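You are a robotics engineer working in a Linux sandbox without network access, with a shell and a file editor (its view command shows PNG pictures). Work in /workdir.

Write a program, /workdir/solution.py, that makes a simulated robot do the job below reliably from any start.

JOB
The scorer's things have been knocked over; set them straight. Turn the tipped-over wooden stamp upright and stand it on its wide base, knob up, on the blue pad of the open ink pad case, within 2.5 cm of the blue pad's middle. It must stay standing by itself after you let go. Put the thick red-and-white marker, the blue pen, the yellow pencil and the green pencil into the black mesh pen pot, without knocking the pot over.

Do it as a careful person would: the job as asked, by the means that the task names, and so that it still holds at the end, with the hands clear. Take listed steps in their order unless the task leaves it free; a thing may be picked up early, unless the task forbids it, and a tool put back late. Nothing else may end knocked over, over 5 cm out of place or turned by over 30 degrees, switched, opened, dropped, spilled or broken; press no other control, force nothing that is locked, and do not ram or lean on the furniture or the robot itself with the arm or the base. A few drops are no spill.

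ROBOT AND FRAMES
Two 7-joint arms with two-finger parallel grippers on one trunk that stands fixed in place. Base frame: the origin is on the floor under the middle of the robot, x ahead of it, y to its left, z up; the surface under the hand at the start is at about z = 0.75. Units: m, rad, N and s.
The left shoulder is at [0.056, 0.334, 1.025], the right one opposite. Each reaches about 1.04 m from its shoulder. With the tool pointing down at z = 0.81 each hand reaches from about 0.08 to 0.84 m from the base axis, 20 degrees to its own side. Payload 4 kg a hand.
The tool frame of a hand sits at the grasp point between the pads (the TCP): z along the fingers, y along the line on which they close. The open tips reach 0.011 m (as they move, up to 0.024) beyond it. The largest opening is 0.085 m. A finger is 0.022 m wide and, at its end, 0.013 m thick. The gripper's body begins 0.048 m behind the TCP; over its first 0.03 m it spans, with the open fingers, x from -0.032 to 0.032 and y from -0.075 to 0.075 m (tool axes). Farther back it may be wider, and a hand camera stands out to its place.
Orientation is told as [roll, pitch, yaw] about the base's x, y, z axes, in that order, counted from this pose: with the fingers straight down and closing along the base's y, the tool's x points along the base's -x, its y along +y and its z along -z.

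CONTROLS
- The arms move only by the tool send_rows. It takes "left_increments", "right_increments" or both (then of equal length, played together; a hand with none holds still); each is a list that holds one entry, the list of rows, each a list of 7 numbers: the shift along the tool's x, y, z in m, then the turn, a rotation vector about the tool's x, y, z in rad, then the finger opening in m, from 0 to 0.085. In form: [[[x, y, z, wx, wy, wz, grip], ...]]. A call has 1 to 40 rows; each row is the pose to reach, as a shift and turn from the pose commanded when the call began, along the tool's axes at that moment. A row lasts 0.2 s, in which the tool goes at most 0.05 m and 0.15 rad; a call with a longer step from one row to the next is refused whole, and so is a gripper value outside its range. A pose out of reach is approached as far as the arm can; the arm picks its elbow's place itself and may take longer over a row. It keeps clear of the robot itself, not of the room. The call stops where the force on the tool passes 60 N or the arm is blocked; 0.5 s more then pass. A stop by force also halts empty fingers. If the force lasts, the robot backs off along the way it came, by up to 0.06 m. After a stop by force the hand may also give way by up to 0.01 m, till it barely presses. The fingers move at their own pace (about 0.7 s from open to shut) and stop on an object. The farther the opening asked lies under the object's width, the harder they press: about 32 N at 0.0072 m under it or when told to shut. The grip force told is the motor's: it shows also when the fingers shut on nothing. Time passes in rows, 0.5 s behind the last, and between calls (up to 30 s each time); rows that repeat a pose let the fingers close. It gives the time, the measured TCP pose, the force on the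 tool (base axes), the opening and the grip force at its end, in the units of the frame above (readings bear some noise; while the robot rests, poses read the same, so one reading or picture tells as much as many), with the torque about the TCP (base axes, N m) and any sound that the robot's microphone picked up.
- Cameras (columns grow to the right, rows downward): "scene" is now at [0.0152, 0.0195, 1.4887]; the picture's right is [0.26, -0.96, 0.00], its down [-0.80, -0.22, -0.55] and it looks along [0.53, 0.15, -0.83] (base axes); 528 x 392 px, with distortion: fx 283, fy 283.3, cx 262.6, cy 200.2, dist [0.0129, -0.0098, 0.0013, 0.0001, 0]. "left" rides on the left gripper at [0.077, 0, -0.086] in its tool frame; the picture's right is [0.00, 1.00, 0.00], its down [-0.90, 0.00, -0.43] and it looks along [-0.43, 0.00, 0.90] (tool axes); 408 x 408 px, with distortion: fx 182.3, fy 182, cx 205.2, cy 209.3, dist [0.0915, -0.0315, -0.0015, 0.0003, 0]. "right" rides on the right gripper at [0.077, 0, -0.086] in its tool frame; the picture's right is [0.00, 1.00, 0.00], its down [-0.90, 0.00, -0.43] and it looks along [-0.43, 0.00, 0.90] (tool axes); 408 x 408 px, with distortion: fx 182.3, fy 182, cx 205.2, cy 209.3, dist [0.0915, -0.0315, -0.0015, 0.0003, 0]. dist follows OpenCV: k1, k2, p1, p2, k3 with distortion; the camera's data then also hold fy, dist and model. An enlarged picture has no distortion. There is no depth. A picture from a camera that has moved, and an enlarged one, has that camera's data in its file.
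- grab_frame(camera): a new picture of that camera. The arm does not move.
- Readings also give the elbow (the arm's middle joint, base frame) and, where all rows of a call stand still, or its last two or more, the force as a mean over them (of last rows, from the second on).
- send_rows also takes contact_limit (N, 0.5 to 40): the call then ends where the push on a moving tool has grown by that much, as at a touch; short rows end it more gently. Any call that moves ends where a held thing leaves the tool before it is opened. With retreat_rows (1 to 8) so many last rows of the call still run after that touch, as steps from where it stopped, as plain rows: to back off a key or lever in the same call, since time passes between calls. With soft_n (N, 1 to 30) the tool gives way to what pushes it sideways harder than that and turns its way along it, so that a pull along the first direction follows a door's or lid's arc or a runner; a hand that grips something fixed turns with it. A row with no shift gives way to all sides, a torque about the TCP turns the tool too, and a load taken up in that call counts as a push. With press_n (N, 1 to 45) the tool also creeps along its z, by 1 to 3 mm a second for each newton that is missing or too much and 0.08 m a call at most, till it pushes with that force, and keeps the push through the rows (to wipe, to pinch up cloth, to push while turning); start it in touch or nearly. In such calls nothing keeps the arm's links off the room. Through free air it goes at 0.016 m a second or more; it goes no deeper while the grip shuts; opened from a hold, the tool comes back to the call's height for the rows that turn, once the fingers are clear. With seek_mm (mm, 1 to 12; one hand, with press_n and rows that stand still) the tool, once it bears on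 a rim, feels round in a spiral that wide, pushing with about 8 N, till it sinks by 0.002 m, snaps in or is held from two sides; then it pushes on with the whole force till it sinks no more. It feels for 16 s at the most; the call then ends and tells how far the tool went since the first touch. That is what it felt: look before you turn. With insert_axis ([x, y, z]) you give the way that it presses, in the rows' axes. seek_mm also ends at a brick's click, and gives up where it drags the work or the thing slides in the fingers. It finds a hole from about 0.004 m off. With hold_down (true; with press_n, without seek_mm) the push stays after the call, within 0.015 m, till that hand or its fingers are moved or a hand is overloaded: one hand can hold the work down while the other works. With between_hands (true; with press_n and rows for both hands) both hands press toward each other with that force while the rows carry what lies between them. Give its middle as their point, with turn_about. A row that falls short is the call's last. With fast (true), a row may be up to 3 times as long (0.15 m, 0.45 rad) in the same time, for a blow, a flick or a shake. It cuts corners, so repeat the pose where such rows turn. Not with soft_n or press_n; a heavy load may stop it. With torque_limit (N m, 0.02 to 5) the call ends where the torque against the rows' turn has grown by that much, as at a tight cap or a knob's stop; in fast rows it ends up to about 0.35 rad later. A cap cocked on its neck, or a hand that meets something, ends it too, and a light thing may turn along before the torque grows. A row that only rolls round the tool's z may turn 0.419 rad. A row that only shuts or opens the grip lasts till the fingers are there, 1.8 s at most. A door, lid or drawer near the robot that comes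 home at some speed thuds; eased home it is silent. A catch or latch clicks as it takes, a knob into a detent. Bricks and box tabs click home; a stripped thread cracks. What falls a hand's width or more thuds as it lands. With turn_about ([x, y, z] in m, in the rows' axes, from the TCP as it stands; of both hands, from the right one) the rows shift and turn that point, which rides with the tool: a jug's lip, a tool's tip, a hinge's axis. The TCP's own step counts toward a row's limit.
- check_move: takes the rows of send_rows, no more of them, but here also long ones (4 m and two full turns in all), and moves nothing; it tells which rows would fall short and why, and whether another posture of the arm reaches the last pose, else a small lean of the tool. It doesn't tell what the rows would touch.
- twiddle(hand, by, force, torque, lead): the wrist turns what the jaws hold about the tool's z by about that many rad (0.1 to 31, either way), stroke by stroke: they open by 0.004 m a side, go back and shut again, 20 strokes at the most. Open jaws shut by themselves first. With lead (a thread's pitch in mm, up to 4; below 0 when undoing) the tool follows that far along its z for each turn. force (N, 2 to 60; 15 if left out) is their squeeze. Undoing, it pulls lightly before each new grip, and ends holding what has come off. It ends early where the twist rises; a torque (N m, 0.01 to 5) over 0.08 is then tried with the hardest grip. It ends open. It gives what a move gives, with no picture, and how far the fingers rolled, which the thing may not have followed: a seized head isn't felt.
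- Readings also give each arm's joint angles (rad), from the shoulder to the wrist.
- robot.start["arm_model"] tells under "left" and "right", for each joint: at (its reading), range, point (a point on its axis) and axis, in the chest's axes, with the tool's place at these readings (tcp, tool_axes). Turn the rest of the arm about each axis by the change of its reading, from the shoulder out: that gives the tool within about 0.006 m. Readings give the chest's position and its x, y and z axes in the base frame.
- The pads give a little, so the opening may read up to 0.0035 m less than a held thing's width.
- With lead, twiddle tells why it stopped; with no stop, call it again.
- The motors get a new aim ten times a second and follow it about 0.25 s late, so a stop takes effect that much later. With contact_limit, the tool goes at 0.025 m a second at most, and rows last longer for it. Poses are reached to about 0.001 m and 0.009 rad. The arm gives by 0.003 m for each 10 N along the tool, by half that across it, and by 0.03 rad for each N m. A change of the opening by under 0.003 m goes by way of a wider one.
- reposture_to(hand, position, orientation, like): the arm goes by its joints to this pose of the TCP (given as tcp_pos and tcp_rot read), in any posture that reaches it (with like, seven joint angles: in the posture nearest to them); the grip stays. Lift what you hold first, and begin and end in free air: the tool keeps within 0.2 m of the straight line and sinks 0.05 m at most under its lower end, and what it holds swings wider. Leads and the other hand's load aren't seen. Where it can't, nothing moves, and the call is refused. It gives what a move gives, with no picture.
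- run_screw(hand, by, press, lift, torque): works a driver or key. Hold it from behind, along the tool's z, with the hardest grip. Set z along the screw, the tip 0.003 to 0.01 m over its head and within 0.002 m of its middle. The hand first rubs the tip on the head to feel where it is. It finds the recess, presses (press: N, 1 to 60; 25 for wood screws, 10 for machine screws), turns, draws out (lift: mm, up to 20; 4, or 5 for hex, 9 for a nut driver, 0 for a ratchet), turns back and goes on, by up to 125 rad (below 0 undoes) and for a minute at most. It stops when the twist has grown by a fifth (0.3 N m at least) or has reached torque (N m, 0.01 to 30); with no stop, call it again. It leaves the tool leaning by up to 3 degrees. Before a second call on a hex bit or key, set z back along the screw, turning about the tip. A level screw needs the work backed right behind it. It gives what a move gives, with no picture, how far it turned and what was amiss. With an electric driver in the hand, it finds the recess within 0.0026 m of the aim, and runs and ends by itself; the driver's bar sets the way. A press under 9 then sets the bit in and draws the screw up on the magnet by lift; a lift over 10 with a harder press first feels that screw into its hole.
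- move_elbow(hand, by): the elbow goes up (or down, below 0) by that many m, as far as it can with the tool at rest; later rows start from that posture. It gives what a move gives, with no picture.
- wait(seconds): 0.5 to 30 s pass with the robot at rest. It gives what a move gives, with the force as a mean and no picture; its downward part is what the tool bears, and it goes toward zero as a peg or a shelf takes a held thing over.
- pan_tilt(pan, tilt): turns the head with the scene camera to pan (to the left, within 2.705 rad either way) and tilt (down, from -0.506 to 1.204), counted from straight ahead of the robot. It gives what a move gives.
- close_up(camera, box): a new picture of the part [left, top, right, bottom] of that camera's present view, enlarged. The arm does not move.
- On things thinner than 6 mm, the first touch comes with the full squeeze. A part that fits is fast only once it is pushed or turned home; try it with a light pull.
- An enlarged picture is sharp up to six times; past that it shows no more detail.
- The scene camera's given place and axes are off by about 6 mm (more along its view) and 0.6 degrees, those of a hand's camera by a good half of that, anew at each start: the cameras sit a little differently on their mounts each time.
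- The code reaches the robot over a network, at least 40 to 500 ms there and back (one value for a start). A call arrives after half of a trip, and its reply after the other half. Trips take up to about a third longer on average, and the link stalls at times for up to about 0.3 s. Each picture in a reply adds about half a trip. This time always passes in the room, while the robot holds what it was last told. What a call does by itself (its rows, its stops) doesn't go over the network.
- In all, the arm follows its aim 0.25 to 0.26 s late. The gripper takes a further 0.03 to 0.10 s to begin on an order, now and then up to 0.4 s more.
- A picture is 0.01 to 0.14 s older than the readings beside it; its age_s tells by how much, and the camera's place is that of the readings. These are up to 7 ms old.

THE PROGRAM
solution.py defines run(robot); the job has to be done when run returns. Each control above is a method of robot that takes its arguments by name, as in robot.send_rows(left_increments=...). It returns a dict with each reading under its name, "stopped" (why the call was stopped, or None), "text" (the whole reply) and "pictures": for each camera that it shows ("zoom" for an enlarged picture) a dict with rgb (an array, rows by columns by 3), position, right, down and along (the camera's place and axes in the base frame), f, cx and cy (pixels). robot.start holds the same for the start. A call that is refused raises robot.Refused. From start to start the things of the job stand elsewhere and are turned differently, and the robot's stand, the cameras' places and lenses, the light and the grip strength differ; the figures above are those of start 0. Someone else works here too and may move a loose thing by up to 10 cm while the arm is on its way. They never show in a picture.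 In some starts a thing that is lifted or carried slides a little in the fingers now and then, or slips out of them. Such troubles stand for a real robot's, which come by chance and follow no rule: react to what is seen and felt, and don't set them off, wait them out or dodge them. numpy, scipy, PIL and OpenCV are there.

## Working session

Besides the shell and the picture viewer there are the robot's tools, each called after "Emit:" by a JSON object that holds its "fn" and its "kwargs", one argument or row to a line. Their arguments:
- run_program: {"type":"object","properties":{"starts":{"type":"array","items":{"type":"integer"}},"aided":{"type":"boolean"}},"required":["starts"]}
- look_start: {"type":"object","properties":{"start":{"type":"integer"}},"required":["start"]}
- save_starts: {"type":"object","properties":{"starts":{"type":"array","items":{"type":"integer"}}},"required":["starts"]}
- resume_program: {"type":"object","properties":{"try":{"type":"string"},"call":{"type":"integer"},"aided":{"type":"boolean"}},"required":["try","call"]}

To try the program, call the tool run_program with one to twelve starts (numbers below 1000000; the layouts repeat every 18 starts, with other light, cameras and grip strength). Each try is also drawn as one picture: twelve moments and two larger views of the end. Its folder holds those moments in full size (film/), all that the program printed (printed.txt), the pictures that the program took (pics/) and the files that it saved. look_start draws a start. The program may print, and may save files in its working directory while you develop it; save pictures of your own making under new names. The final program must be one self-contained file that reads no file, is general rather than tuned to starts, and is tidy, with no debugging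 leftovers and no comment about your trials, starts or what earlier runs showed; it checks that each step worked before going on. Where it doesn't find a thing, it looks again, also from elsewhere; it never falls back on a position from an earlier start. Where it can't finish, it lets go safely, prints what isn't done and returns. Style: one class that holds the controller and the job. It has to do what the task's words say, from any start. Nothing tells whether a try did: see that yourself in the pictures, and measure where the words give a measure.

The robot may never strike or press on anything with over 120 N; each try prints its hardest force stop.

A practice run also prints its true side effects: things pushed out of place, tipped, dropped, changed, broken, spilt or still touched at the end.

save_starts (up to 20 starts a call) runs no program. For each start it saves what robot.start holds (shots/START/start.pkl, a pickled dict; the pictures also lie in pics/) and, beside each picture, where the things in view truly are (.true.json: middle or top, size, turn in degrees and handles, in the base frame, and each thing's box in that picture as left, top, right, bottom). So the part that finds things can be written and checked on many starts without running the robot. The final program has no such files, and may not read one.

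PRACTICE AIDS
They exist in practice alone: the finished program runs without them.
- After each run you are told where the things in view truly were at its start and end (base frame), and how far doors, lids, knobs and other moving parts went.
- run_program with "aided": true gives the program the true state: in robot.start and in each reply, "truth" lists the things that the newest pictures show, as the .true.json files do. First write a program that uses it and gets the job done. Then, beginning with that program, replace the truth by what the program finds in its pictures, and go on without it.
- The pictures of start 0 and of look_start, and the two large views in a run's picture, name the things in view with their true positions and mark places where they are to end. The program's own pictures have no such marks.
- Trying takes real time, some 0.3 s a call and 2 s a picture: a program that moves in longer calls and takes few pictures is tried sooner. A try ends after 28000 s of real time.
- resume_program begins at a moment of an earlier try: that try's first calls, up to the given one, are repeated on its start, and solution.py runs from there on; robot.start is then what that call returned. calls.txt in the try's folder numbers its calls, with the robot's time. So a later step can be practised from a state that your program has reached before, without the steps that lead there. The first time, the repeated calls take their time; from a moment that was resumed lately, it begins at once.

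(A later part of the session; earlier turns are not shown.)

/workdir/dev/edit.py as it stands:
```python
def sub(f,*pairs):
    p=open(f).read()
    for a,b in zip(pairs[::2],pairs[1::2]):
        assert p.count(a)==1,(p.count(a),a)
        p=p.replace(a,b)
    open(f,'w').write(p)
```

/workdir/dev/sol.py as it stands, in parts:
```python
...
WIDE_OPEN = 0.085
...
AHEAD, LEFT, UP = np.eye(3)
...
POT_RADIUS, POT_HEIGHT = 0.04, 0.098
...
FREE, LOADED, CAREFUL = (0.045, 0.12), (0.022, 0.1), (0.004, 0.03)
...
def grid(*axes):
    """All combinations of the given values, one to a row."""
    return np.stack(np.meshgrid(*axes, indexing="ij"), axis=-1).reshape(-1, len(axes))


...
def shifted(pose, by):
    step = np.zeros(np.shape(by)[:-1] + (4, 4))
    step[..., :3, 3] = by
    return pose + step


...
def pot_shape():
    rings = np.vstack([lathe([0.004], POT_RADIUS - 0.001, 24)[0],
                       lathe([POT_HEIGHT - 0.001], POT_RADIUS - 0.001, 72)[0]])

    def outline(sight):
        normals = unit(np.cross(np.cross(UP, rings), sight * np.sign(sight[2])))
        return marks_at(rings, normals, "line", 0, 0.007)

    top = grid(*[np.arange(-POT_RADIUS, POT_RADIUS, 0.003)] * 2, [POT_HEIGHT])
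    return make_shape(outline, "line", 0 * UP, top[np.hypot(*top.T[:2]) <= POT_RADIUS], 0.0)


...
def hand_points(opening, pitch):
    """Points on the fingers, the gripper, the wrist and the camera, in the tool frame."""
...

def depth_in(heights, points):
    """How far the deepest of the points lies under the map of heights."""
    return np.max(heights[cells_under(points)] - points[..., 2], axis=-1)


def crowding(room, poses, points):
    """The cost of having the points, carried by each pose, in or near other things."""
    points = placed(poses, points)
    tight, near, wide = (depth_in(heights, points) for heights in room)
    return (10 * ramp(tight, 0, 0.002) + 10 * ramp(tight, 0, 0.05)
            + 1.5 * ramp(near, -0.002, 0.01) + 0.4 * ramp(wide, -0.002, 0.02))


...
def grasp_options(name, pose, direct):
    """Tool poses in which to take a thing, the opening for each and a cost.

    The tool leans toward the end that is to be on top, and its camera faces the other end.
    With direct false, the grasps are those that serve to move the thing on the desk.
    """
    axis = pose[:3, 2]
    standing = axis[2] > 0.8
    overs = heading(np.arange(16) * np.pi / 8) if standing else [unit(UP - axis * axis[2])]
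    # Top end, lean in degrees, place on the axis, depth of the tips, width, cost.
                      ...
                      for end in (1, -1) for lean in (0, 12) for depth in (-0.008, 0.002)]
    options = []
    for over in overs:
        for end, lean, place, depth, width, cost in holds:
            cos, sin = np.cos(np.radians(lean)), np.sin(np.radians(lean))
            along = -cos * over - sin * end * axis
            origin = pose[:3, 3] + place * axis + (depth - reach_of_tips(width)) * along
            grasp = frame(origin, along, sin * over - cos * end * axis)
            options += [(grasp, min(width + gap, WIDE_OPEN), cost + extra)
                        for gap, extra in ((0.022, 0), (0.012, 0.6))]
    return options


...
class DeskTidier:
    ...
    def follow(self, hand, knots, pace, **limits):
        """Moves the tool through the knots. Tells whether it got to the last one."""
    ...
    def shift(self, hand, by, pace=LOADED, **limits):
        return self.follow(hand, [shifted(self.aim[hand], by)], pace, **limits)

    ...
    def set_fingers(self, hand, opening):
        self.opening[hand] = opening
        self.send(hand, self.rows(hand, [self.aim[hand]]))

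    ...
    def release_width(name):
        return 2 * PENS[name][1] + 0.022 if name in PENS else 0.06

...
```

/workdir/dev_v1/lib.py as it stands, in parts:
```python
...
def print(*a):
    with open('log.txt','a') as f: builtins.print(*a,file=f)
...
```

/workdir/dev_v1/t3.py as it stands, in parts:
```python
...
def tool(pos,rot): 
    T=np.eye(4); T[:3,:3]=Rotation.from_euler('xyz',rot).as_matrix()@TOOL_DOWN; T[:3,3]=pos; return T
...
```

```bash
cd /workdir; sed -n 820,1220p dev/sol.py
```

```text
        knots, _ = self.route(hand, self.aim[hand], pose, self.room())
        if self.follow(hand, [*knots, pose], FREE):
            return True
        self.shift(hand, max(DESK + 0.33 - self.aim[hand][2, 3], 0) * UP)
        return self.reposture(hand, pose)

    def park(self, hand):
        return self.travel(hand, looking([0.42, 0.62 * SIDE[hand], 1.2], [0.3, 0, -1]))

    # ------------------------------------------------------------ looking

    def look(self, hand, part=None):
        if part is None:
            picture = self.robot.grab_frame(camera=hand)["pictures"][hand]
        else:
            picture = self.robot.close_up(camera=hand, box=part)["pictures"]["zoom"]
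        return make_view(picture, self.aim[hand], self.mount[hand])

    def note(self, name, pose):
        for pen in self.potted if name == POT and POT in self.poses else ():
            self.poses[pen] = shifted(self.poses[pen], (pose - self.poses[POT])[:3, 3])
        self.poses[name] = pose

    def spot(self, name, groups, area):
        """Looks for a thing in groups of views, first where it was. Tells whether it is there."""
        pad, fits = self.poses.get(PAD), []
        if name in self.poses and name != STAMP:
            fits = [refine(name, self.poses[name], views, pad, self.rng) for views in groups]
        if all(score < LEAST_MATCH[name] + 0.15 for _, score in fits):
            fits += [search(name, views, area, pad, self.rng) for views in groups]
        pose, score = max(fits, key=lambda fit: fit[1])
        if score >= LEAST_MATCH[name]:
            self.note(name, pose)
        return score >= LEAST_MATCH[name]

    def survey(self):
        """Looks over the whole desk with both hands, each time from the next station."""
        x, *ys = STATIONS[self.station % len(STATIONS)]
        self.station += 1
        way = [0.3 + 2 * (0.47 - x), 0, -1]
        stands = {hand: looking([x, y, 1.22], way) for hand, y in zip(SIDE, ys)}
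        for hand in sorted(SIDE, key=lambda h: SIDE[h] * (self.aim[h] - stands[h])[1, 3]):
            move = self.reposture if self.front is None else self.travel
            move(hand, stands[hand])
        groups = [[self.look(hand, [left, 0, left + 240, 240]) for left in (0, 168)]
                  for hand in SIDE]
        views = groups[0] + groups[1]
        if self.front is None:
            self.front = front_edge(views)
        area = (self.front - 0.01, self.front + FREE_DEPTH, -0.9, 1.0)
        for name in (PAD, POT, STAMP, *PENS):
            if name not in self.potted:
                self.spot(name, groups, area)
        self.note_clutter(views)

    def note_clutter(self, views):
        taken, seen = np.any([clutter_in(view, self.poses, self.front) for view in views], axis=0)
        self.clutter[seen] = taken[seen]
        self.suspect |= self.clutter

    def area_round(self, name):
        x, y, _ = placed(self.poses[name], SHAPES[name].body).mean(axis=0)
        return max(x - 0.16, self.front - 0.01), x + 0.16, y - 0.16, y + 0.16

    def view_of(self, name, slant):
        """A close view of a thing's last known place, from above or slanted from the shoulder."""
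        target = placed(self.poses[name], SHAPES[name].body).mean(axis=0) * [1, 1, 0] + DESK * UP
        hand = "left" if target[1] > 0 else "right"
        shoulder = SHOULDER * [1, SIDE[hand], 0]
        out = (target - shoulder) * [1, 1, 0] - 0.02 * AHEAD
        eye = shoulder + unit(out) * (min(np.linalg.norm(out), 0.6) - slant) + (DESK + 0.34) * UP
        self.park(OTHER[hand])
        self.travel(hand, looking(eye, target - eye))
        return self.look(hand, [104, 20, 304, 220])

    def inspect(self, name):
        """Looks for a thing where it was last seen. Gives the view if it is there."""
        for slant in (0, SLANT) if name in self.poses else ():
            view = self.view_of(name, slant)
            if self.spot(name, [[view]], self.area_round(name)):
                return view
        return None

    def find(self, name):
        """A close view of the thing; where it is missing, the desk is searched again."""
        for _ in STATIONS:
            view = self.inspect(name)
            if view:
                return view
            self.poses.pop(name, None)
            self.survey()
        return self.inspect(name)

    def check_pot(self, name, put_in):
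        """Sees whether this pen, or a missing one, is in the pot, and how the others lean there.

        put_in tells that the pen was let go inside, where the others may hide most of it.
        """
        view = self.find(POT)
        if not view:
            return
        views, area = [view, self.view_of(POT, SLANT)], self.area_round(POT)
        for pen in PENS:
            if pen == name or pen in self.potted or pen not in self.poses:
                pose, score = search_in_pot(pen, views, self.poses[POT], self.rng)
                lying, beside = search(pen, views, area, self.poses.get(PAD), self.rng)
                if beside > max(LEAST_MATCH[pen], score + 0.1):
                    self.potted.discard(pen)
                    self.poses[pen] = lying
                elif score > (0.25 if put_in and pen == name else 0.4):
                    self.potted.add(pen)
                    self.poses[pen] = pose

    def check_pad(self):
        """Finds the ink pad and the stamp, if that is near it."""
        view = self.find(PAD)
        if not (view and self.spot(STAMP, [[view]], self.area_round(PAD))):
            self.find(STAMP)

    def done(self, name):
        if name in PENS:
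            return name in self.potted
        return (STAMP in self.poses and PAD in self.poses and self.poses[STAMP][2, 2] > 0.95
                and np.linalg.norm((self.poses[STAMP] - self.poses[PAD])[:2, 3]) < 0.018)

    # ------------------------------------------------------------ planning

    def places_in_pot(self, name, held):
        """Poses in which to let go of a pen, each with the way up to its entry, and a cost."""
        half, radius, _ = PENS[name]
        pot, count = self.poses[POT][:3, 3], 4000
        mouth, foot = (heading(self.rng.uniform(0, 2 * np.pi, count))
                       * self.rng.uniform(0, POT_RADIUS - radius - margin, (count, 1))
                       for margin in (0.015, 0.009))
        drop = self.rng.uniform(0.012, 0.036, count)
        foot[:, 2], mouth[:, 2] = drop, POT_HEIGHT
        axis = unit(mouth - foot)
        widest = np.maximum(np.hypot(*mouth.T[:2]), np.hypot(*foot.T[:2]))
        gaps = POT_RADIUS - 0.003 - radius - widest
        costs = 3 * ramp(gaps, 0.018, 0) ** 2 + 20 * drop + 2 * ramp(axis[:, 2], 0.96, 0.9)
        top = DESK + POT_HEIGHT
        for other in self.potted - {name}:
            length, thickness, _ = PENS[other]
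            line = placed(self.poses[other], np.linspace(-length, length, 40)[:, None] * UP)
            offsets = line - (pot + foot)[:, None]
            offsets -= np.maximum(dot(offsets, axis[:, None]), 0)[..., None] * axis[:, None]
            gaps = np.linalg.norm(offsets, axis=2).min(axis=1) - radius - thickness
            costs += 3 * ramp(gaps, 0.012, 0) ** 2 + 3 * ramp(gaps, 0, -0.01)
            top = max(top, line[:, 2].max())
        best = np.repeat(np.argsort(costs)[:40], 12)
        end = -np.sign(held[:3, 2] @ held[:3, 3])
        poses = frame((pot + foot + half * axis)[best], end * axis[best],
                      heading(self.rng.uniform(0, 2 * np.pi, len(best))))
        rise = axis * ((top + 0.02 - DESK - drop) / axis[:, 2])[:, None]
        return poses, rise[best], costs[best]

    def places_on_pad(self):
        """Poses for the stamp in the middle of the blue, its block roughly along the pad."""
        pad, (skew, flip) = self.poses[PAD], grid(np.linspace(-0.6, 0.6, 13), [0, np.pi]).T
        poses = frame(pad[:3, 3], UP, heading(skew + flip) @ pad[:3, :3].T)
        return poses, np.tile(0.04 * UP, (len(poses), 1)), 3 * skew ** 2

    def places_on_desk(self, name, lying, room):
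        """Free places for a thing that lay like this, from which it is easy to take again."""
        count = 500
        spots = self.rng.uniform([0.1, -0.45, 0], [0.24, 0.6, 0], (count, 3)) + self.front * AHEAD
        turns = self.rng.uniform(-np.pi, np.pi, (count, 1)) * UP
        poses = nudged(lying, np.c_[spots - lying[:3, 3], turns])
        body = SHAPES[name].body[::3]
        poses = shifted(poses, (DESK - placed(poses, body)[..., 2].min(axis=1))[:, None] * UP)
        grasp, opening, _ = min(grasp_options(name, lying, True), key=lambda option: option[2])
        again = poses @ np.linalg.inv(lying) @ grasp
        goal = self.poses.get(GOAL[name], lying)
        costs = (crowding(room, poses, body)
                 + 2 * ramp(depth_in(room[2], placed(poses, body)), 0, 0.01)
                 + crowding(room, again, hand_points(opening, 0.02))
                 + np.minimum(*(strain(hand, again[:, None]) for hand in SIDE))
                 + 2 * np.linalg.norm((poses - goal)[:, :2, 3], axis=1))
        return poses, np.tile(0.04 * UP, (count, 1)), costs

    def deliveries(self, name, hand, start, held, direct, room):
        """Ways to take a held thing from the start to its goal, or else to a place on the desk."""
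        if not direct:
            places, rises, costs = self.places_on_desk(name, self.poses[name], room)
        elif name == STAMP:
            places, rises, costs = self.places_on_pad()
        else:
            places, rises, costs = self.places_in_pot(name, held)
        tools = places @ np.linalg.inv(held)
        costs = costs + crowding(room, tools, hand_points(self.release_width(name), 0.012))
        guess = (costs + strain(hand, np.stack([shifted(tools, rises), tools], axis=1))
                 + 0.1 * np.linalg.norm(rotation_between(start, tools), axis=1))
        if not direct:
            guess += 2 * np.linalg.norm((tools - start)[:, :3, 3], axis=1)
        ways = []
        for _ in range(4):
            best = np.argmin(guess)
            carry, cost = self.route(hand, start, shifted(tools[best], rises[best]), room,
                                     placed(held, SHAPES[name].body))
            ways.append(SimpleNamespace(
                name=name, hand=hand, held=held, direct=direct, carry=carry, place=places[best],
                rise=rises[best], release=tools[best],
                cost=cost + costs[best] + strain(hand, tools[best][None])))
            guess[np.linalg.norm(rotation_between(tools[best], tools), axis=1) < 0.35] += 100
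        return ways

    @staticmethod
    def release_width(name):
        return 2 * PENS[name][1] + 0.022 if name in PENS else 0.06

    def options(self, name, direct):
        """Ways to take a thing and deliver it, with their costs."""
        pose, room = self.poses[name], self.room(without=name)
        grasps = grasp_options(name, pose, direct)
        tools = np.array([grasp for grasp, _, _ in grasps])
        costs = np.array([cost + crowding(room, grasp, hand_points(opening, 0.01))
                          for grasp, opening, cost in grasps])
        for miss in self.misses:
            costs += 1.5 * ((np.linalg.norm(rotation_between(miss, tools), axis=1) < 0.15)
                            & (np.linalg.norm((tools - miss)[:, :3, 3], axis=1) < 0.008))
        plans = []
        for hand in SIDE:
            guess = costs + strain(hand, np.stack([shifted(tools, 0.08 * UP), tools], axis=1))
            for _ in range(5):
                best = np.argmin(guess)
                if guess[best] > 40:
                    break
                grasp, opening, _ = grasps[best]
                held = np.linalg.inv(grasp) @ pose
                for plan in self.deliveries(name, hand, grasp, held, direct, room):
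                    plan.grasp, plan.opening = grasp, opening
                    plan.cost += guess[best] + (0 if direct else 5)
                    plans.append(plan)
                alike = np.linalg.norm(rotation_between(grasp, tools), axis=1) < 0.3
                guess[alike & (np.linalg.norm((tools - grasp)[:, :3, 3], axis=1) < 0.006)] += 100
                guess[alike] += 0.3
        return plans

    def plan(self, name):
        """The cheapest way for which the arm has the reach. The other hand is parked for it."""
        plans = self.options(name, True)
        if all(plan.cost > 7 for plan in plans):
            plans += self.options(name, False)
        for plan in sorted(plans, key=lambda plan: plan.cost)[:12]:
            hand = plan.hand
            self.park(OTHER[hand])
            hover = shifted(plan.grasp, 0.07 * UP)
            plan.approach = [*self.route(hand, self.aim[hand], hover, self.room())[0], hover]
            if self.reachable(hand, [*plan.approach, plan.grasp, *plan.carry, plan.release]):
                return plan
        return None

    # ------------------------------------------------------------ handling

    def holding(self, hand):
        return self.width(hand) > 0.003

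    def pick(self, plan):
        """Takes the thing, if it is still between the fingers when they are down."""
        name, hand = plan.name, plan.hand
        self.opening[hand] = plan.opening
        if not self.follow(hand, plan.approach, FREE):
            return False
        self.settle(hand)
        spare = reach_of_tips(plan.opening - 0.022) - reach_of_tips(plan.opening)
        descent = [plan.approach[-1], shifted(plan.grasp, -0.004 * UP)]
        if not self.follow(hand, descent, CAREFUL, contact_limit=3):
            if self.aim[hand][2, 3] > plan.grasp[2, 3] + 0.006:
                return False
            self.shift(hand, (0.001 + spare) * UP, CAREFUL)
        view = self.look(hand)
        pose, score = refine(name, self.poses[name], [view], self.poses.get(PAD), self.rng)
        seen = np.linalg.inv(self.measured(hand)) @ pose
        offset = placed(seen @ np.linalg.inv(plan.held), PINCH[None])[0] - PINCH
        if score < (0.2 if name == STAMP else 0.45) or np.abs(offset).max() > 0.009:
            return False
        self.set_fingers(hand, 0.0)
        plan.held = shifted(plan.held, offset * [1, 0, 1])
        return self.holding(hand) and self.shift(hand, 0.015 * UP, CAREFUL) and self.holding(hand)

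    def line_up(self, plan):
        """Corrects the plan by a look from just over the goal. Tells whether it still holds."""
        name, hand, goal = plan.name, plan.hand, GOAL[plan.name]
        view, expected = self.look(hand), self.poses[goal]
        held = refine_held(name, plan.held, self.measured(hand), view, self.rng)
        if name in PENS and np.linalg.norm((held - plan.held)[:3, 3]) > 0.01:
            plan.direct = False  # the pen may have pivoted, so it has to be gripped anew
            return False
        view.least_share = np.clip(outline_in(view, goal, expected[None])[1, 0], 0.3, 0.85)
        pose, score = refine(goal, expected, [view], None, self.rng)
        moved = (pose - expected)[:3, 3]
        if score < 0.31 or np.linalg.norm(moved) > 0.012:
            return False
        plan.held, plan.release = held, shifted(plan.place, moved / 2) @ np.linalg.inv(held)
        return True

    @staticmethod
    def foot(plan, tool):
        """How high over the desk the held thing's lowest point is, with the tool in this pose."""
        return placed(tool @ plan.held, SHAPES[plan.name].body)[:, 2].min() - DESK

    def lower(self, plan):
        """Brings the thing down into its place. Tells whether it is there."""
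        name, hand = plan.name, plan.hand
        self.settle(hand)
        rest = plan.rise
        if plan.direct:
            brink = 0.03 if name == STAMP else POT_HEIGHT + 0.005
            rest = plan.rise * (brink - self.foot(plan, plan.release)) / plan.rise[2]
            descent = [shifted(plan.release, plan.rise), shifted(plan.release, rest)]
            if not (self.follow(hand, descent, CAREFUL, contact_limit=2.5) and self.line_up(plan)):
                return False
        sets_down = name == STAMP or not plan.direct
        descent = [shifted(plan.release, rest), shifted(plan.release, -0.01 * UP * sets_down)]
        self.follow(hand, descent, CAREFUL, contact_limit=2.5)
        return self.foot(plan, self.aim[hand]) < 0.045

    def deliver(self, plan):
        """Carries the held thing to its place or, failing that, to a free place on the desk.

        Tells whether it has got there.
        """
        name, hand, goal = plan.name, plan.hand, GOAL[plan.name]
        for attempt in range(6):
            entry = shifted(plan.release, plan.rise)
            arrived = self.follow(hand, [*plan.carry, entry], LOADED)
            if arrived and self.holding(hand) and self.lower(plan):
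                return True
            if not self.holding(hand):
                return False
            direct = plan.direct and attempt < 3
            if arrived:
                back = -0.07 * unit(entry[:3, 2] * [1, 1, 0]) * (direct and name in PENS)
                self.follow(hand, [entry, shifted(entry, back)], LOADED)
                if not self.holding(hand):
                    return False
                direct = direct and self.spot(goal, [[self.look(hand)]], self.area_round(goal))
            room = self.room(without=name)
            ways = self.deliveries(name, hand, self.aim[hand], plan.held, direct, room)
            ways.sort(key=lambda way: way.cost)
            in_reach = (way for way in ways if self.reachable(hand, [*way.carry, way.release]))
            vars(plan).update(vars(next(in_reach, ways[0])))
        self.shift(hand, -self.foot(plan, self.aim[hand]) * UP, CAREFUL, contact_limit=2.5)
        return False

    def let_go(self, hand, opening):
        """Opens the fingers and draws them back from between whatever stands there."""
        self.set_fingers(hand, opening)
        self.shift(hand, 0.02 * UP - 0.04 * self.aim[hand][:3, 2])

    def put_away(self, name):
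        """One try at bringing a thing to its goal, or to where it is easier to take.

        Gives False if the thing or its goal is nowhere to be seen.
        """
        view = (GOAL[name] in self.poses or self.find(GOAL[name])) and self.find(name)
        if not view or self.done(name):
            return bool(view)
        self.note_clutter([view])
        plan = self.plan(name)
        if plan is None:
            self.survey()
        elif self.pick(plan):
            delivered = self.deliver(plan)
            self.poses[name] = self.aim[plan.hand] @ plan.held
            self.let_go(plan.hand, max(plan.opening, self.release_width(name)))
            if plan.direct and name == STAMP:
                self.check_pad()
            elif plan.direct:
                self.check_pot(name, delivered)
        else:
            self.misses.append(plan.grasp)
            self.set_fingers(plan.hand, plan.opening)
            self.shift(plan.hand, 0.07 * UP)
        return True

    def work(self):
        self.survey()
        for _ in range(ROUNDS):
            for name in GOAL:
                for _ in range(TRIES):
                    if self.done(name) or not self.put_away(name):
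                        break
            self.check_pad()
            if all(self.done(name) for name in GOAL):
                break
        for hand in SIDE:
            self.park(hand)
        missing = [name for name in GOAL if not self.done(name)]
        print("Not done: " + ", ".join(missing) if missing else "All is in its place.")


def run(robot):
    DeskTidier(robot).work()
```

```bash
cd /workdir; cat dev/t17.py; cat dev/wrapper_solution.py; ls; ls runs 2>/dev/null | tail; cat dev/br.sh
```

```text
import pickle,glob,sys,numpy as np
sys.path.insert(0,'/workdir/dev')
for r in sorted(glob.glob('/workdir/runs/'+sys.argv[1])):
    last={}; L=open(r+'/log.txt').read().split('\n')
    for f in sorted(glob.glob(r+'/v*.pkl')):
        d=pickle.load(open(f,'rb')); n=int(f[-7:-4])
        for k in ('ink pad','pen pot'):
            t=d['truth'].get(k)
            if t:
                p=np.array(t.get('top',t.get('centre')))
                if k in last and np.linalg.norm(p-last[k][1])>0.0025:
                    pl=d['plan']; print(r[-12:],k,last[k][0],'->',n,np.round((p-last[k][1])*1000),pl.name,pl.direct)
                last[k]=(n,p)
import sys; sys.path.insert(0,'/workdir/dev')
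from wrap import run
data
dev
dev_v1
log.txt
pics
runs
shots
solution.py
start0
018_start411
019_start406
019_start414
019_start415
019_start416
019_start417
019_start418
019_start424
019_start430
019_start431
#!/bin/bash
# brief log: only plans and anomalies
for d in /workdir/runs/$1_start${2:-*}; do echo "=== $(basename $d)"; grep -E 'PLAN|False|STOP|HEARD|search_in_pot.* (0\.[0-4]|-0)[0-9.]* \[|check |ELBOW|REFUSED|survey|END|Error' $d/log.txt | grep -v -E 'force on the tool changed by as|^  0 ' | sed -E 's/ +/ /g; s/ttilt [A-Za-z0-9]+//; s/ at \[.*//; s/search_in_pot/sip/; s/\[ ?0\.[0-9]+ +-?0\.[0-9]+ +0\.[0-9]+ ?\]//; s/ open 0.*//; s/; the commanded.*//; s/stopped in //' | cut -c1-100; done
```

```bash
cd /workdir; cat dev/wrap.py; python3 dev/t17.py '01[689]*'; sed -n 1,200p runs/019_start416/log.txt | cut -c1-170 | grep -n -A22 'PLAN blue'
```

```text
import sys,pickle,time,traceback; sys.path.insert(0,'/workdir/dev')
import sol
from sol import *
np.set_printoptions(precision=3,suppress=True,linewidth=200)
class Tap:
    def __init__(s,r): s.r=r; s.start=r.start; s.Refused=r.Refused; s.n=0; s.truth={}; s.clock=0; s.log=open('log.txt','w',buffering=1); s.depth=0; s.pics=0; s.minelbow=9; s.note(r.start)
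    def say(s,*a): print('%3d %5.1f'%(s.n,s.clock),' '*s.depth,*a,file=s.log)
    def note(s,x):
        s.clock=x.get('clock',s.clock)
        T=x.get('truth') or []
        pc=[t for t in T if t['name']=='pencil']
        if pc: s.truth['pencils']=pc
        for t in T:
            n={'rubber stamp':STAMP,'pen pot':POT,'marker pen':'marker','pen':'blue pen'}.get(t['name'])
            if t['name']=='ink pad' and 'top' in t: n=PAD
            if n: s.truth[n]=t
    def __getattr__(s,k):
        f=getattr(s.r,k)
        def g(**kw):
            try: x=f(**kw)
            except s.r.Refused as e:
                s.say('REFUSED',k,str(e)[:200]); raise
            s.n+=1; s.note(x)
            if x.get('pictures'): s.pics+=1; s.last=x
            if k=='check_move' and 'every row' not in x['text']: s.say('check',x['text'][:200])
            if k=='move_elbow': s.say('ELBOW raised',x.get(kw['hand']+'_elbow'),x['text'][:80].replace('\n',' '))
            if x.get('stopped'): s.say('STOP',str(x['stopped'])[:110])
            if 'heard' in x['text']: s.say('HEARD',x['text'][x['text'].index('heard'):][:40].split('\n')[0])
            for h in SIDE:
                e=x.get(h+'_elbow')
                if e is not None and e[2]<min(s.minelbow-0.03,1.0): s.minelbow=e[2]; s.say('ELBOW',h,np.array(e))
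            return x
        return g
def ang(T): return f"{np.degrees(np.arccos(np.clip(-T[2,2],-1,1))):.0f}@{np.degrees(np.arctan2(T[1,2],T[0,2])):.0f}"
def terr(R,name,P):
    T=R.truth; c=placed(P,np.array([[0,0,{STAMP:0.039,POT:0.049}.get(name,0)]]))[0]
    t=T.get(name) or (min(T['pencils'],key=lambda t:np.linalg.norm(t['centre']-c)) if 'pencil' in name and 'pencils' in T else None)
    s=f"{c} tilt {np.degrees(np.arccos(np.clip(P[2,2],-1,1))):.0f}"
    if not t: return s
    e=(c-t.get('centre',t.get('top')))*1000
    return s+f" err {np.round(e).astype(int)} ttilt {t.get('tilt')}"
class Dev(DeskTidier):
    def __init__(s,robot):
        s.V=[]; super().__init__(robot); robot.say('mount',{h:np.round(m*1000,1) for h,m in s.mount.items()})
    def look(s,hand,part=None):
        v=super().look(hand,part); R=s.robot; pic=list(R.last['pictures'].values())[0]
        pickle.dump(dict(pic=pic,tool=s.aim[hand],meas=s.measured(hand),mount=s.mount[hand],hand=hand,truth=dict(R.truth),poses=dict(s.poses),potted=set(s.potted),front=s.front,width=s.width(hand),plan=getattr(s,'last_plan',None)),open(f'v{R.n:03d}.pkl','wb'))
        R.say('look',hand,part); return v
    def spot(s,name,groups,area):
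        t0=time.process_time(); r=super().spot(name,groups,area)
        s.robot.say('spot',name,r,('%.2f '%max(match(name,s.poses[name][None],g)[0] for g in groups)+terr(s.robot,name,s.poses[name])) if name in s.poses else '','%.0fs'%(time.process_time()-t0)); return r
    def plan(s,name):
        p=super().plan(name); s.last_plan=p
        s.robot.say('PLAN',name,None if p is None else f"{p.hand} {p.cost:.1f} {'' if p.direct else 'RELOC'} {ang(p.grasp)}->{ang(p.release)} open {p.opening:.3f} at {p.grasp[:3,3]} to {p.release[:3,3]}"); return p
    def set_fingers(s,hand,o):
        super().set_fingers(hand,o); s.robot.say('fingers',round(o,3),'->',s.width(hand),'tcp',s.measured(hand)[:3,3])
    def follow(s,hand,knots,pace,**l):
        r=super().follow(hand,knots,pace,**l)
        if not r: s.robot.say('follow short by',np.round((s.aim[hand]-knots[-1])[:3,3]*1000),'%.2f rad'%np.linalg.norm(rotation_between(s.aim[hand],knots[-1])),'w',s.width(hand),'F',s.reply[hand+'_force'])
        return r
def traced(name):
    f=getattr(DeskTidier,name)
    def g(s,*a,**k):
        R=s.robot; R.say(name,*[x for x in a if isinstance(x,(str,set))]); R.depth+=1
        r=f(s,*a,**k); R.depth-=1
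        if isinstance(r,(bool,np.bool_)): R.say(name,'=',r)
        if name=='check_pot': R.say('potted',s.potted)
        return r
    setattr(Dev,name,g)
for n in ('survey','put_away','pick','deliver','line_up','check_pot','check_pad','reposture'):
    if hasattr(DeskTidier,n): traced(n)
def run(robot,job=None):
    R=Tap(robot)
    def spy(fn,fmt):
        f=getattr(sol,fn)
        def g(*a,**k):
            r=f(*a,**k); m=fmt(a,r)
            if m: R.say(fn,m)
            return r
        setattr(sol,fn,g)
    spy('search_in_pot',lambda a,r:f"{a[0]} {r[1]:.2f} "+terr(R,a[0],r[0]))
    spy('refine_held',lambda a,r:f"d {np.round((r-a[1])[:3,3]*1000,1)} {np.round(np.degrees(rotation_between(a[1],r)))} {match(a[0],(a[2]@r)[None],[a[3]])[0]:.2f} "+terr(R,a[0],a[2]@r))
    spy('refine',lambda a,r:(f"{a[0]} {r[1]:.2f} d {np.round((r[0]-a[1])[:3,3]*1000)} "+terr(R,a[0],r[0])) if sys._getframe(2).f_code.co_name in ('pick','line_up') else None)
    try:
        d=Dev(R); (job or Dev.work)(d)
    except Exception:
        R.say(traceback.format_exc()); raise
    R.say('END')
019_start414 ink pad 14 -> 23 [10.  1.  0.] stamp False
019_start415 ink pad 14 -> 23 [7. 2. 0.] stamp False
019_start416 pen pot 66 -> 72 [10.  3.  0.] blue pen True
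019_start431 ink pad 14 -> 26 [ 3. -1.  0.] stamp False
69: 55 163.1   PLAN blue pen left 4.1  20@10->68@-113 open 0.032 at [0.588 0.49  0.778] to [ 0.555 -0.061  0.871]
70- 55 163.1   pick
71- 58 174.5    STOP stopped in row 22 (left hand): the force on the tool changed by as much as was asked; the commanded pose now l
72- 58 174.5    follow short by [1. 0. 2.] 0.01 rad w 0.0315 F [-0.9, -0.3, 0.8]
73- 60 176.4    look left None
74- 60 176.4    refine blue pen 1.00 d [-1. -0. -0.] [0.606 0.493 0.755] tilt 90 err [2 1 0] ttilt 0
75- 61 178.5    fingers 0.0 -> 0.0101 tcp [0.591 0.49  0.778]
76- 62 180.8   pick = True
77- 62 180.8   deliver
78- 65 195.0    line_up
79- 66 195.0     look left None
80- 66 195.0     refine_held d [-1.  -0.  -0.4] [0. 0. 0.] 0.29 [ 0.554 -0.087  0.926] tilt 171 err [0 2 0] ttilt 91
81- 66 195.0     refine pen pot 0.58 d [-1.  1.  0.] [ 0.533 -0.093  0.799] tilt 0 err [0 2 0] ttilt 0
82- 66 195.0    line_up = True
83- 67 200.9   deliver = True
84- 68 202.2   fingers 0.032 -> 0.0316 tcp [ 0.554 -0.059  0.869]
85- 69 204.0   check_pot blue pen
86- 72 213.9    look right [104, 20, 304, 220]
87- 72 213.9    spot pen pot True 0.58 [ 0.543 -0.091  0.799] tilt 0 err [0 1 0] ttilt 0 0s
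88- 74 216.6    look right [104, 20, 304, 220]
89- 74 216.6    search_in_pot marker 0.70 [ 0.543 -0.098  0.821] tilt 178 err [-2  1  0] ttilt 90
90- 74 216.6    search_in_pot blue pen 0.51 [ 0.54  -0.079  0.813] tilt 146 err [0 3 0] ttilt 78
91- 74 216.6   potted {'blue pen', 'marker'}
```

```bash
cd /workdir; sed -n 62,74p runs/019_start416/calls.txt | cut -c1-200; cat > solution.py <<'EOF'
import numpy as np
def show(robot, tag):
    r = robot.grab_frame(camera="left")
    for t in r.get("truth", []):
        if t["name"] in ("pen pot", "marker pen", "pen"):
            print(tag, t["name"], t.get("centre"), t.get("tilt"))
    print(tag, r["left_tcp_pos"], r["left_tcp_rot"], r["left_grip_width"], r["left_force"])
def run(robot):
    show(robot, "down")
    robot.close_up(camera="left", box=[104, 120, 304, 320])
    robot.send_rows(left_increments=[[[0,0,0,0,0,0,0.032]]])
    show(robot, "open")
    robot.close_up(camera="left", box=[104, 120, 304, 320])
    robot.send_rows(left_increments=[[[0.005*k,0,-0.012*k,0,0,0,0.032] for k in (1,2,3,4)]])
    show(robot, "back")
EOF
```

```text
62 180.8 s send_rows
63 189.2 s send_rows
64 190.5 s wait
65 195.0 s send_rows
66 195.3 s grab_frame
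67 200.9 s send_rows
68 202.2 s send_rows
69 204.0 s send_rows
70 209.9 s send_rows
71 213.9 s send_rows
72 214.2 s close_up
73 216.6 s send_rows
74 216.9 s close_up
```

Emit:
{"fn": "resume_program", "kwargs": {
  "try": "019_start416",
  "call": 67,
  "aided": true
}}

```text
start 416: the program crashed; ended at 197 s after 1 calls; force stops 0; side effects: pen pot pen1 is still touched; picture: runs/020_start416/film.png
truly, at the start (base frame, m): rubber stamp middle [0.6, 0.218, 0.769], turned 29.0 degrees; ink pad top [0.641, 0.123, 0.766], turned 24.0 degrees; marker pen middle [0.54, 0.689, 0.759], turned 130.0 degrees; pen pot middle [0.533, -0.095, 0.799], turned 71.0 degrees; pen middle [0.604, 0.492, 0.755], turned 10.0 degrees; pencil middle [0.622, -0.26, 0.754], turned 34.0 degrees; pencil middle [0.432, -0.18, 0.754], turned -96.0 degrees; dial middle [0.585, 0.3, 0.798], turned to 0.0 degrees (shut 0.0, open 355.0); ink pad middle [0.626, 0.156, 0.76], turned 24.0 degrees; kitchen timer middle [0.585, 0.3, 0.767], turned -90.0 degrees; read key middle [0.799, -0.094, 0.782], slid to -0.0 (shut 0.0, open 0.002)
truly, at the end (base frame, m): rubber stamp middle [0.642, 0.122, 0.805], turned 35.0 degrees; ink pad top [0.641, 0.122, 0.766], turned 24.0 degrees; marker pen middle [0.537, -0.102, 0.821], turned -71.0 degrees; pen pot middle [0.533, -0.095, 0.799], turned 71.0 degrees; pen middle [0.544, -0.081, 0.854], turned 158.0 degrees; pencil middle [0.622, -0.26, 0.754], turned 34.0 degrees; pencil middle [0.432, -0.18, 0.754], turned -96.0 degrees; ink pad middle [0.626, 0.155, 0.76], turned 24.0 degrees; read key middle [0.799, -0.094, 0.782], slid to -0.0 (shut 0.0, open 0.002); hint key middle [0.799, -0.128, 0.781], slid to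 -0.0 (shut 0.0, open 0.002); new key middle [0.799, -0.162, 0.781], slid to -0.0 (shut 0.0, open 0.002); key box middle [0.795, -0.17, 0.765], turned -90.0 degrees; save key middle [0.799, -0.196, 0.781], slid to -0.0 (shut 0.0, open 0.002); level dial middle [0.797, -0.24, 0.788], turned to 0.0 degrees (shut 0.0, open 70.0); top brick middle [0.775, 0.214, 0.787], turned -92.0 degrees; block middle [0.767, 0.214, 0.758], turned -92.0 degrees
truly, parts that move: dial turns from 0 (shut) to 355 (open) degrees: 0 at the start, 0 to 0 on the way, 0 at the end; read key slides from 0 (shut) to 2 (open) mm: -0 at the start, -0 to -0 on the way, -0 at the end; camera shutter slides from 0 (shut) to 22 (open) mm: 22 at the start, 22 to 22 on the way, 22 at the end; hint key slides from 0 (shut) to 2 (open) mm: -0 at the start, -0 to -0 on the way, -0 at the end; new key slides from 0 (shut) to 2 (open) mm: -0 at the start, -0 to -0 on the way, -0 at the end; save key slides from 0 (shut) to 2 (open) mm: -0 at the start, -0 to -0 on the way, -0 at the end; level dial turns from 0 (shut) to 70 (open) degrees: 0 at the start, 0 to 0 on the way, 0 at the end
down marker pen [0.537, -0.102, 0.821] 90
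down pen pot [0.533, -0.095, 0.799] 0
down pen [0.544, -0.081, 0.854] 90
Traceback (most recent call last):
  File "solution.py", line 9, in run
    show(robot, "down")
    ~~~~^^^^^^^^^^^^^^^
  File "solution.py", line 7, in show
    print(tag, r["left_tcp_pos"], r["left_tcp_rot"], r["left_grip_width"], r["left_force"])
               ~^^^^^^^^^^^^^^^^
KeyError: 'left_tcp_pos'
```

```bash
cd /workdir; sed -i '/left_tcp_pos/d' solution.py; sed -i 's/^    robot.send_rows(left_increments=\[\[\[0,0,0,0,0,0,0.032\]\]\])/    r = robot.send_rows(left_increments=[[[0,0,0,0,0,0,0.032]]]); print(r["left_force"], r["left_tcp_pos"], r["left_tcp_rot"])/' solution.py; cat solution.py
```

```text
import numpy as np
def show(robot, tag):
    r = robot.grab_frame(camera="left")
    for t in r.get("truth", []):
        if t["name"] in ("pen pot", "marker pen", "pen"):
            print(tag, t["name"], t.get("centre"), t.get("tilt"))
def run(robot):
    show(robot, "down")
    robot.close_up(camera="left", box=[104, 120, 304, 320])
    r = robot.send_rows(left_increments=[[[0,0,0,0,0,0,0.032]]]); print(r["left_force"], r["left_tcp_pos"], r["left_tcp_rot"])
    show(robot, "open")
    robot.close_up(camera="left", box=[104, 120, 304, 320])
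    robot.send_rows(left_increments=[[[0.005*k,0,-0.012*k,0,0,0,0.032] for k in (1,2,3,4)]])
    show(robot, "back")
```

Emit:
{"fn": "resume_program", "kwargs": {
  "try": "019_start416",
  "call": 67,
  "aided": true
}}

```text
start 416: the program ran to its end; ended at 202 s after 7 calls; force stops 0; side effects: stamp is still touched; picture: runs/021_start416/film.png
truly, at the start (base frame, m): rubber stamp middle [0.6, 0.218, 0.769], turned 29.0 degrees; ink pad top [0.641, 0.123, 0.766], turned 24.0 degrees; marker pen middle [0.54, 0.689, 0.759], turned 130.0 degrees; pen pot middle [0.533, -0.095, 0.799], turned 71.0 degrees; pen middle [0.604, 0.492, 0.755], turned 10.0 degrees; pencil middle [0.622, -0.26, 0.754], turned 34.0 degrees; pencil middle [0.432, -0.18, 0.754], turned -96.0 degrees; dial middle [0.585, 0.3, 0.798], turned to 0.0 degrees (shut 0.0, open 355.0); ink pad middle [0.626, 0.156, 0.76], turned 24.0 degrees; kitchen timer middle [0.585, 0.3, 0.767], turned -90.0 degrees; read key middle [0.799, -0.094, 0.782], slid to -0.0 (shut 0.0, open 0.002)
truly, at the end (base frame, m): rubber stamp middle [0.646, 0.131, 0.805], turned 35.0 degrees; marker pen middle [0.528, -0.106, 0.821], turned 12.0 degrees; pen pot middle [0.541, -0.092, 0.799], turned 71.0 degrees; pen middle [0.534, -0.089, 0.813], turned 23.0 degrees; pencil middle [0.622, -0.26, 0.754], turned 34.0 degrees; pencil middle [0.432, -0.18, 0.754], turned -96.0 degrees; ink pad middle [0.63, 0.163, 0.76], turned 27.0 degrees; read key middle [0.799, -0.094, 0.782], slid to -0.0 (shut 0.0, open 0.002); hint key middle [0.799, -0.128, 0.781], slid to -0.0 (shut 0.0, open 0.002); new key middle [0.799, -0.162, 0.781], slid to -0.0 (shut 0.0, open 0.002); key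 box middle [0.795, -0.17, 0.765], turned -90.0 degrees; save key middle [0.799, -0.196, 0.781], slid to -0.0 (shut 0.0, open 0.002); dial middle [0.585, 0.3, 0.798], turned to 0.0 degrees (shut 0.0, open 355.0); kitchen timer middle [0.585, 0.3, 0.767], turned -90.0 degrees; level dial middle [0.797, -0.24, 0.788], turned to 0.0 degrees (shut 0.0, open 70.0); disc middle [0.778, 0.274, 0.756], turned -40.0 degrees
truly, parts that move: dial turns from 0 (shut) to 355 (open) degrees: 0 at the start, 0 to 0 on the way, 0 at the end; read key slides from 0 (shut) to 2 (open) mm: -0 at the start, -0 to -0 on the way, -0 at the end; hint key slides from 0 (shut) to 2 (open) mm: -0 at the start, -0 to -0 on the way, -0 at the end; new key slides from 0 (shut) to 2 (open) mm: -0 at the start, -0 to -0 on the way, -0 at the end; save key slides from 0 (shut) to 2 (open) mm: -0 at the start, -0 to -0 on the way, -0 at the end; level dial turns from 0 (shut) to 70 (open) degrees: 0 at the start, 0 to 0 on the way, 0 at the end
down marker pen [0.537, -0.102, 0.821] 90
down pen pot [0.533, -0.095, 0.799] 0
down pen [0.544, -0.081, 0.853] 90
[-0.8, -0.1, 2.3] [0.5523, -0.0586, 0.869] [-0.351, -1.155, -1.586]
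open marker pen [0.542, -0.102, 0.822] 90
open pen pot [0.539, -0.095, 0.799] 0
open pen [0.533, -0.092, 0.813] 72
back marker pen [0.528, -0.106, 0.821] 93
back pen pot [0.541, -0.092, 0.799] 0
back pen [0.534, -0.089, 0.813] 65
```

```bash
cd /workdir/dev; cp sol.py sol_v3.py; python3 - <<'EOF'
from edit import sub
sub('part1.py', '''    top = grid(*[np.arange(-POT_RADIUS, POT_RADIUS, 0.003)] * 2, [POT_HEIGHT])
''', '''    # The body lies a little over the rim, to keep the fingers off it.
    top = grid(*[np.arange(-POT_RADIUS, POT_RADIUS, 0.003)] * 2, [POT_HEIGHT + 0.006])
''')
sub('part2.py', '''def depth_in(heights, points):''', '''def withdrawn(tool):
    """Where the tool goes after letting go: back from between the things, and a little up."""
    return shifted(tool, 0.02 * UP - 0.04 * tool[..., :3, 2])


def depth_in(heights, points):''',
'''"""Tool poses in which to take a thing, the opening for each and a cost.''',
'''"""Tool poses in which to take a thing, each with the opening, the width held and a cost.''',
'''(grasp, min(width + gap, WIDE_OPEN), cost + extra)''', '''(grasp, min(width + gap, WIDE_OPEN), width, cost + extra)''')
sub('part3.py',
'''        grasp, opening, _ = min(grasp_options(name, lying, True), key=lambda option: option[2])''',
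'''        grasp, opening, *_ = min(grasp_options(name, lying, True), key=lambda option: option[-1])''',
'''        costs = costs + crowding(room, tools, hand_points(self.release_width(name), 0.012))
''', '''        body = hand_points(self.release_width(name), 0.012)
        costs = costs + np.maximum(*(crowding(room, t, body) for t in (tools, withdrawn(tools))))
''',
'''        tools = np.array([grasp for grasp, _, _ in grasps])
        costs = np.array([cost + crowding(room, grasp, hand_points(opening, 0.01))
                          for grasp, opening, cost in grasps])
''', '''        tools = np.array([grasp for grasp, *_ in grasps])
        costs = np.array([cost + max(crowding(room, grasp, hand_points(gap, 0.01)) for gap in gaps)
                          for grasp, *gaps, cost in grasps])
''',
'''                grasp, opening, _ = grasps[best]''', '''                grasp, opening, *_ = grasps[best]''',
'''        """Opens the fingers and draws them back from between whatever stands there."""
        self.set_fingers(hand, opening)
        self.shift(hand, 0.02 * UP - 0.04 * self.aim[hand][:3, 2])
''', '''        self.set_fingers(hand, opening)
        self.follow(hand, [withdrawn(self.aim[hand])], LOADED)
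''')
EOF
cd ..; python3 dev/build.py; awk 'length>100' dev/sol.py; diff dev/sol_v3.py dev/sol.py; cat dev/t8.py | head -50
```

```text
267c267,268
<     top = grid(*[np.arange(-POT_RADIUS, POT_RADIUS, 0.003)] * 2, [POT_HEIGHT])
---
>     # The body lies a little over the rim, to keep the fingers off it.
>     top = grid(*[np.arange(-POT_RADIUS, POT_RADIUS, 0.003)] * 2, [POT_HEIGHT + 0.006])
588a590,594
> def withdrawn(tool):
>     """Where the tool goes after letting go: back from between the things, and a little up."""
>     return shifted(tool, 0.02 * UP - 0.04 * tool[..., :3, 2])
> 
> 
625c631
<     """Tool poses in which to take a thing, the opening for each and a cost.
---
>     """Tool poses in which to take a thing, each with the opening, the width held and a cost.
655c661
<             options += [(grasp, min(width + gap, WIDE_OPEN), cost + extra)
---
>             options += [(grasp, min(width + gap, WIDE_OPEN), width, cost + extra)
990c996
<         grasp, opening, _ = min(grasp_options(name, lying, True), key=lambda option: option[2])
---
>         grasp, opening, *_ = min(grasp_options(name, lying, True), key=lambda option: option[-1])
1009c1015,1016
<         costs = costs + crowding(room, tools, hand_points(self.release_width(name), 0.012))
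---
>         body = hand_points(self.release_width(name), 0.012)
>         costs = costs + np.maximum(*(crowding(room, t, body) for t in (tools, withdrawn(tools))))
1034,1036c1041,1043
<         tools = np.array([grasp for grasp, _, _ in grasps])
<         costs = np.array([cost + crowding(room, grasp, hand_points(opening, 0.01))
<                           for grasp, opening, cost in grasps])
---
>         tools = np.array([grasp for grasp, *_ in grasps])
>         costs = np.array([cost + max(crowding(room, grasp, hand_points(gap, 0.01)) for gap in gaps)
>                           for grasp, *gaps, cost in grasps])
1047c1054
<                 grasp, opening, _ = grasps[best]
---
>                 grasp, opening, *_ = grasps[best]
1166d1172
<         """Opens the fingers and draws them back from between whatever stands there."""
1168c1174
<         self.shift(hand, 0.02 * UP - 0.04 * self.aim[hand][:3, 2])
---
>         self.follow(hand, [withdrawn(self.aim[hand])], LOADED)
import sys,time; sys.path.insert(0,'dev')
import t5,sol
from sol import *
from mont import mont
def mock(n):
    D,V,M=t5.load(n); t=DeskTidier(SimpleNamespace(start=D['start'])); t.poses=t5.all_true(D,V)
    views=[v for k,v in V.items() if k[:2]=='s0']; t.front=front_edge(views)
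    taken,seen=np.swapaxes([clutter_in(v,t.poses) for v in views],0,1); t.note_clutter(taken.any(axis=0),seen.any(axis=0))
    return t
def desc(p):
    g=p.grasp; r=p.release; f=lambda T:f"{np.degrees(np.arccos(-T[2,2])):.0f}@{np.degrees(np.arctan2(T[1,2],T[0,2])):.0f}"
    return f"{p.hand[0]} {p.cost:.1f} {'' if p.direct else 'RELOC'} {f(g)}->{f(r)}"
def one(n):
    t=mock(n); h=t.room()[0]; out=f'{n}: '
    for name in (STAMP,*PENS):
        t0=time.time(); P=t.options(name,True)
        if all(p.cost>7 for p in P): P+=t.options(name,False)
        P.sort(key=lambda p:p.cost); out+=f"| {name[:3]} {desc(P[0]) if P else None} {time.time()-t0:.0f}s "
        if name==STAMP: t.poses[STAMP]=t.poses[PAD].copy()
        else: del t.poses[name]
    return out,np.dstack([(np.clip((h[::-1,::-1][20:160,40:420]-0.74)/0.12,0,1)*255).astype(np.uint8)]*3)
if __name__=='__main__':
    from multiprocessing import Pool
    R=Pool(2).map(one,t5.ALL)
    for r in R: print(r[0])
    mont([r[1] for r in R],'dev/m.png',3,(384,144))
```

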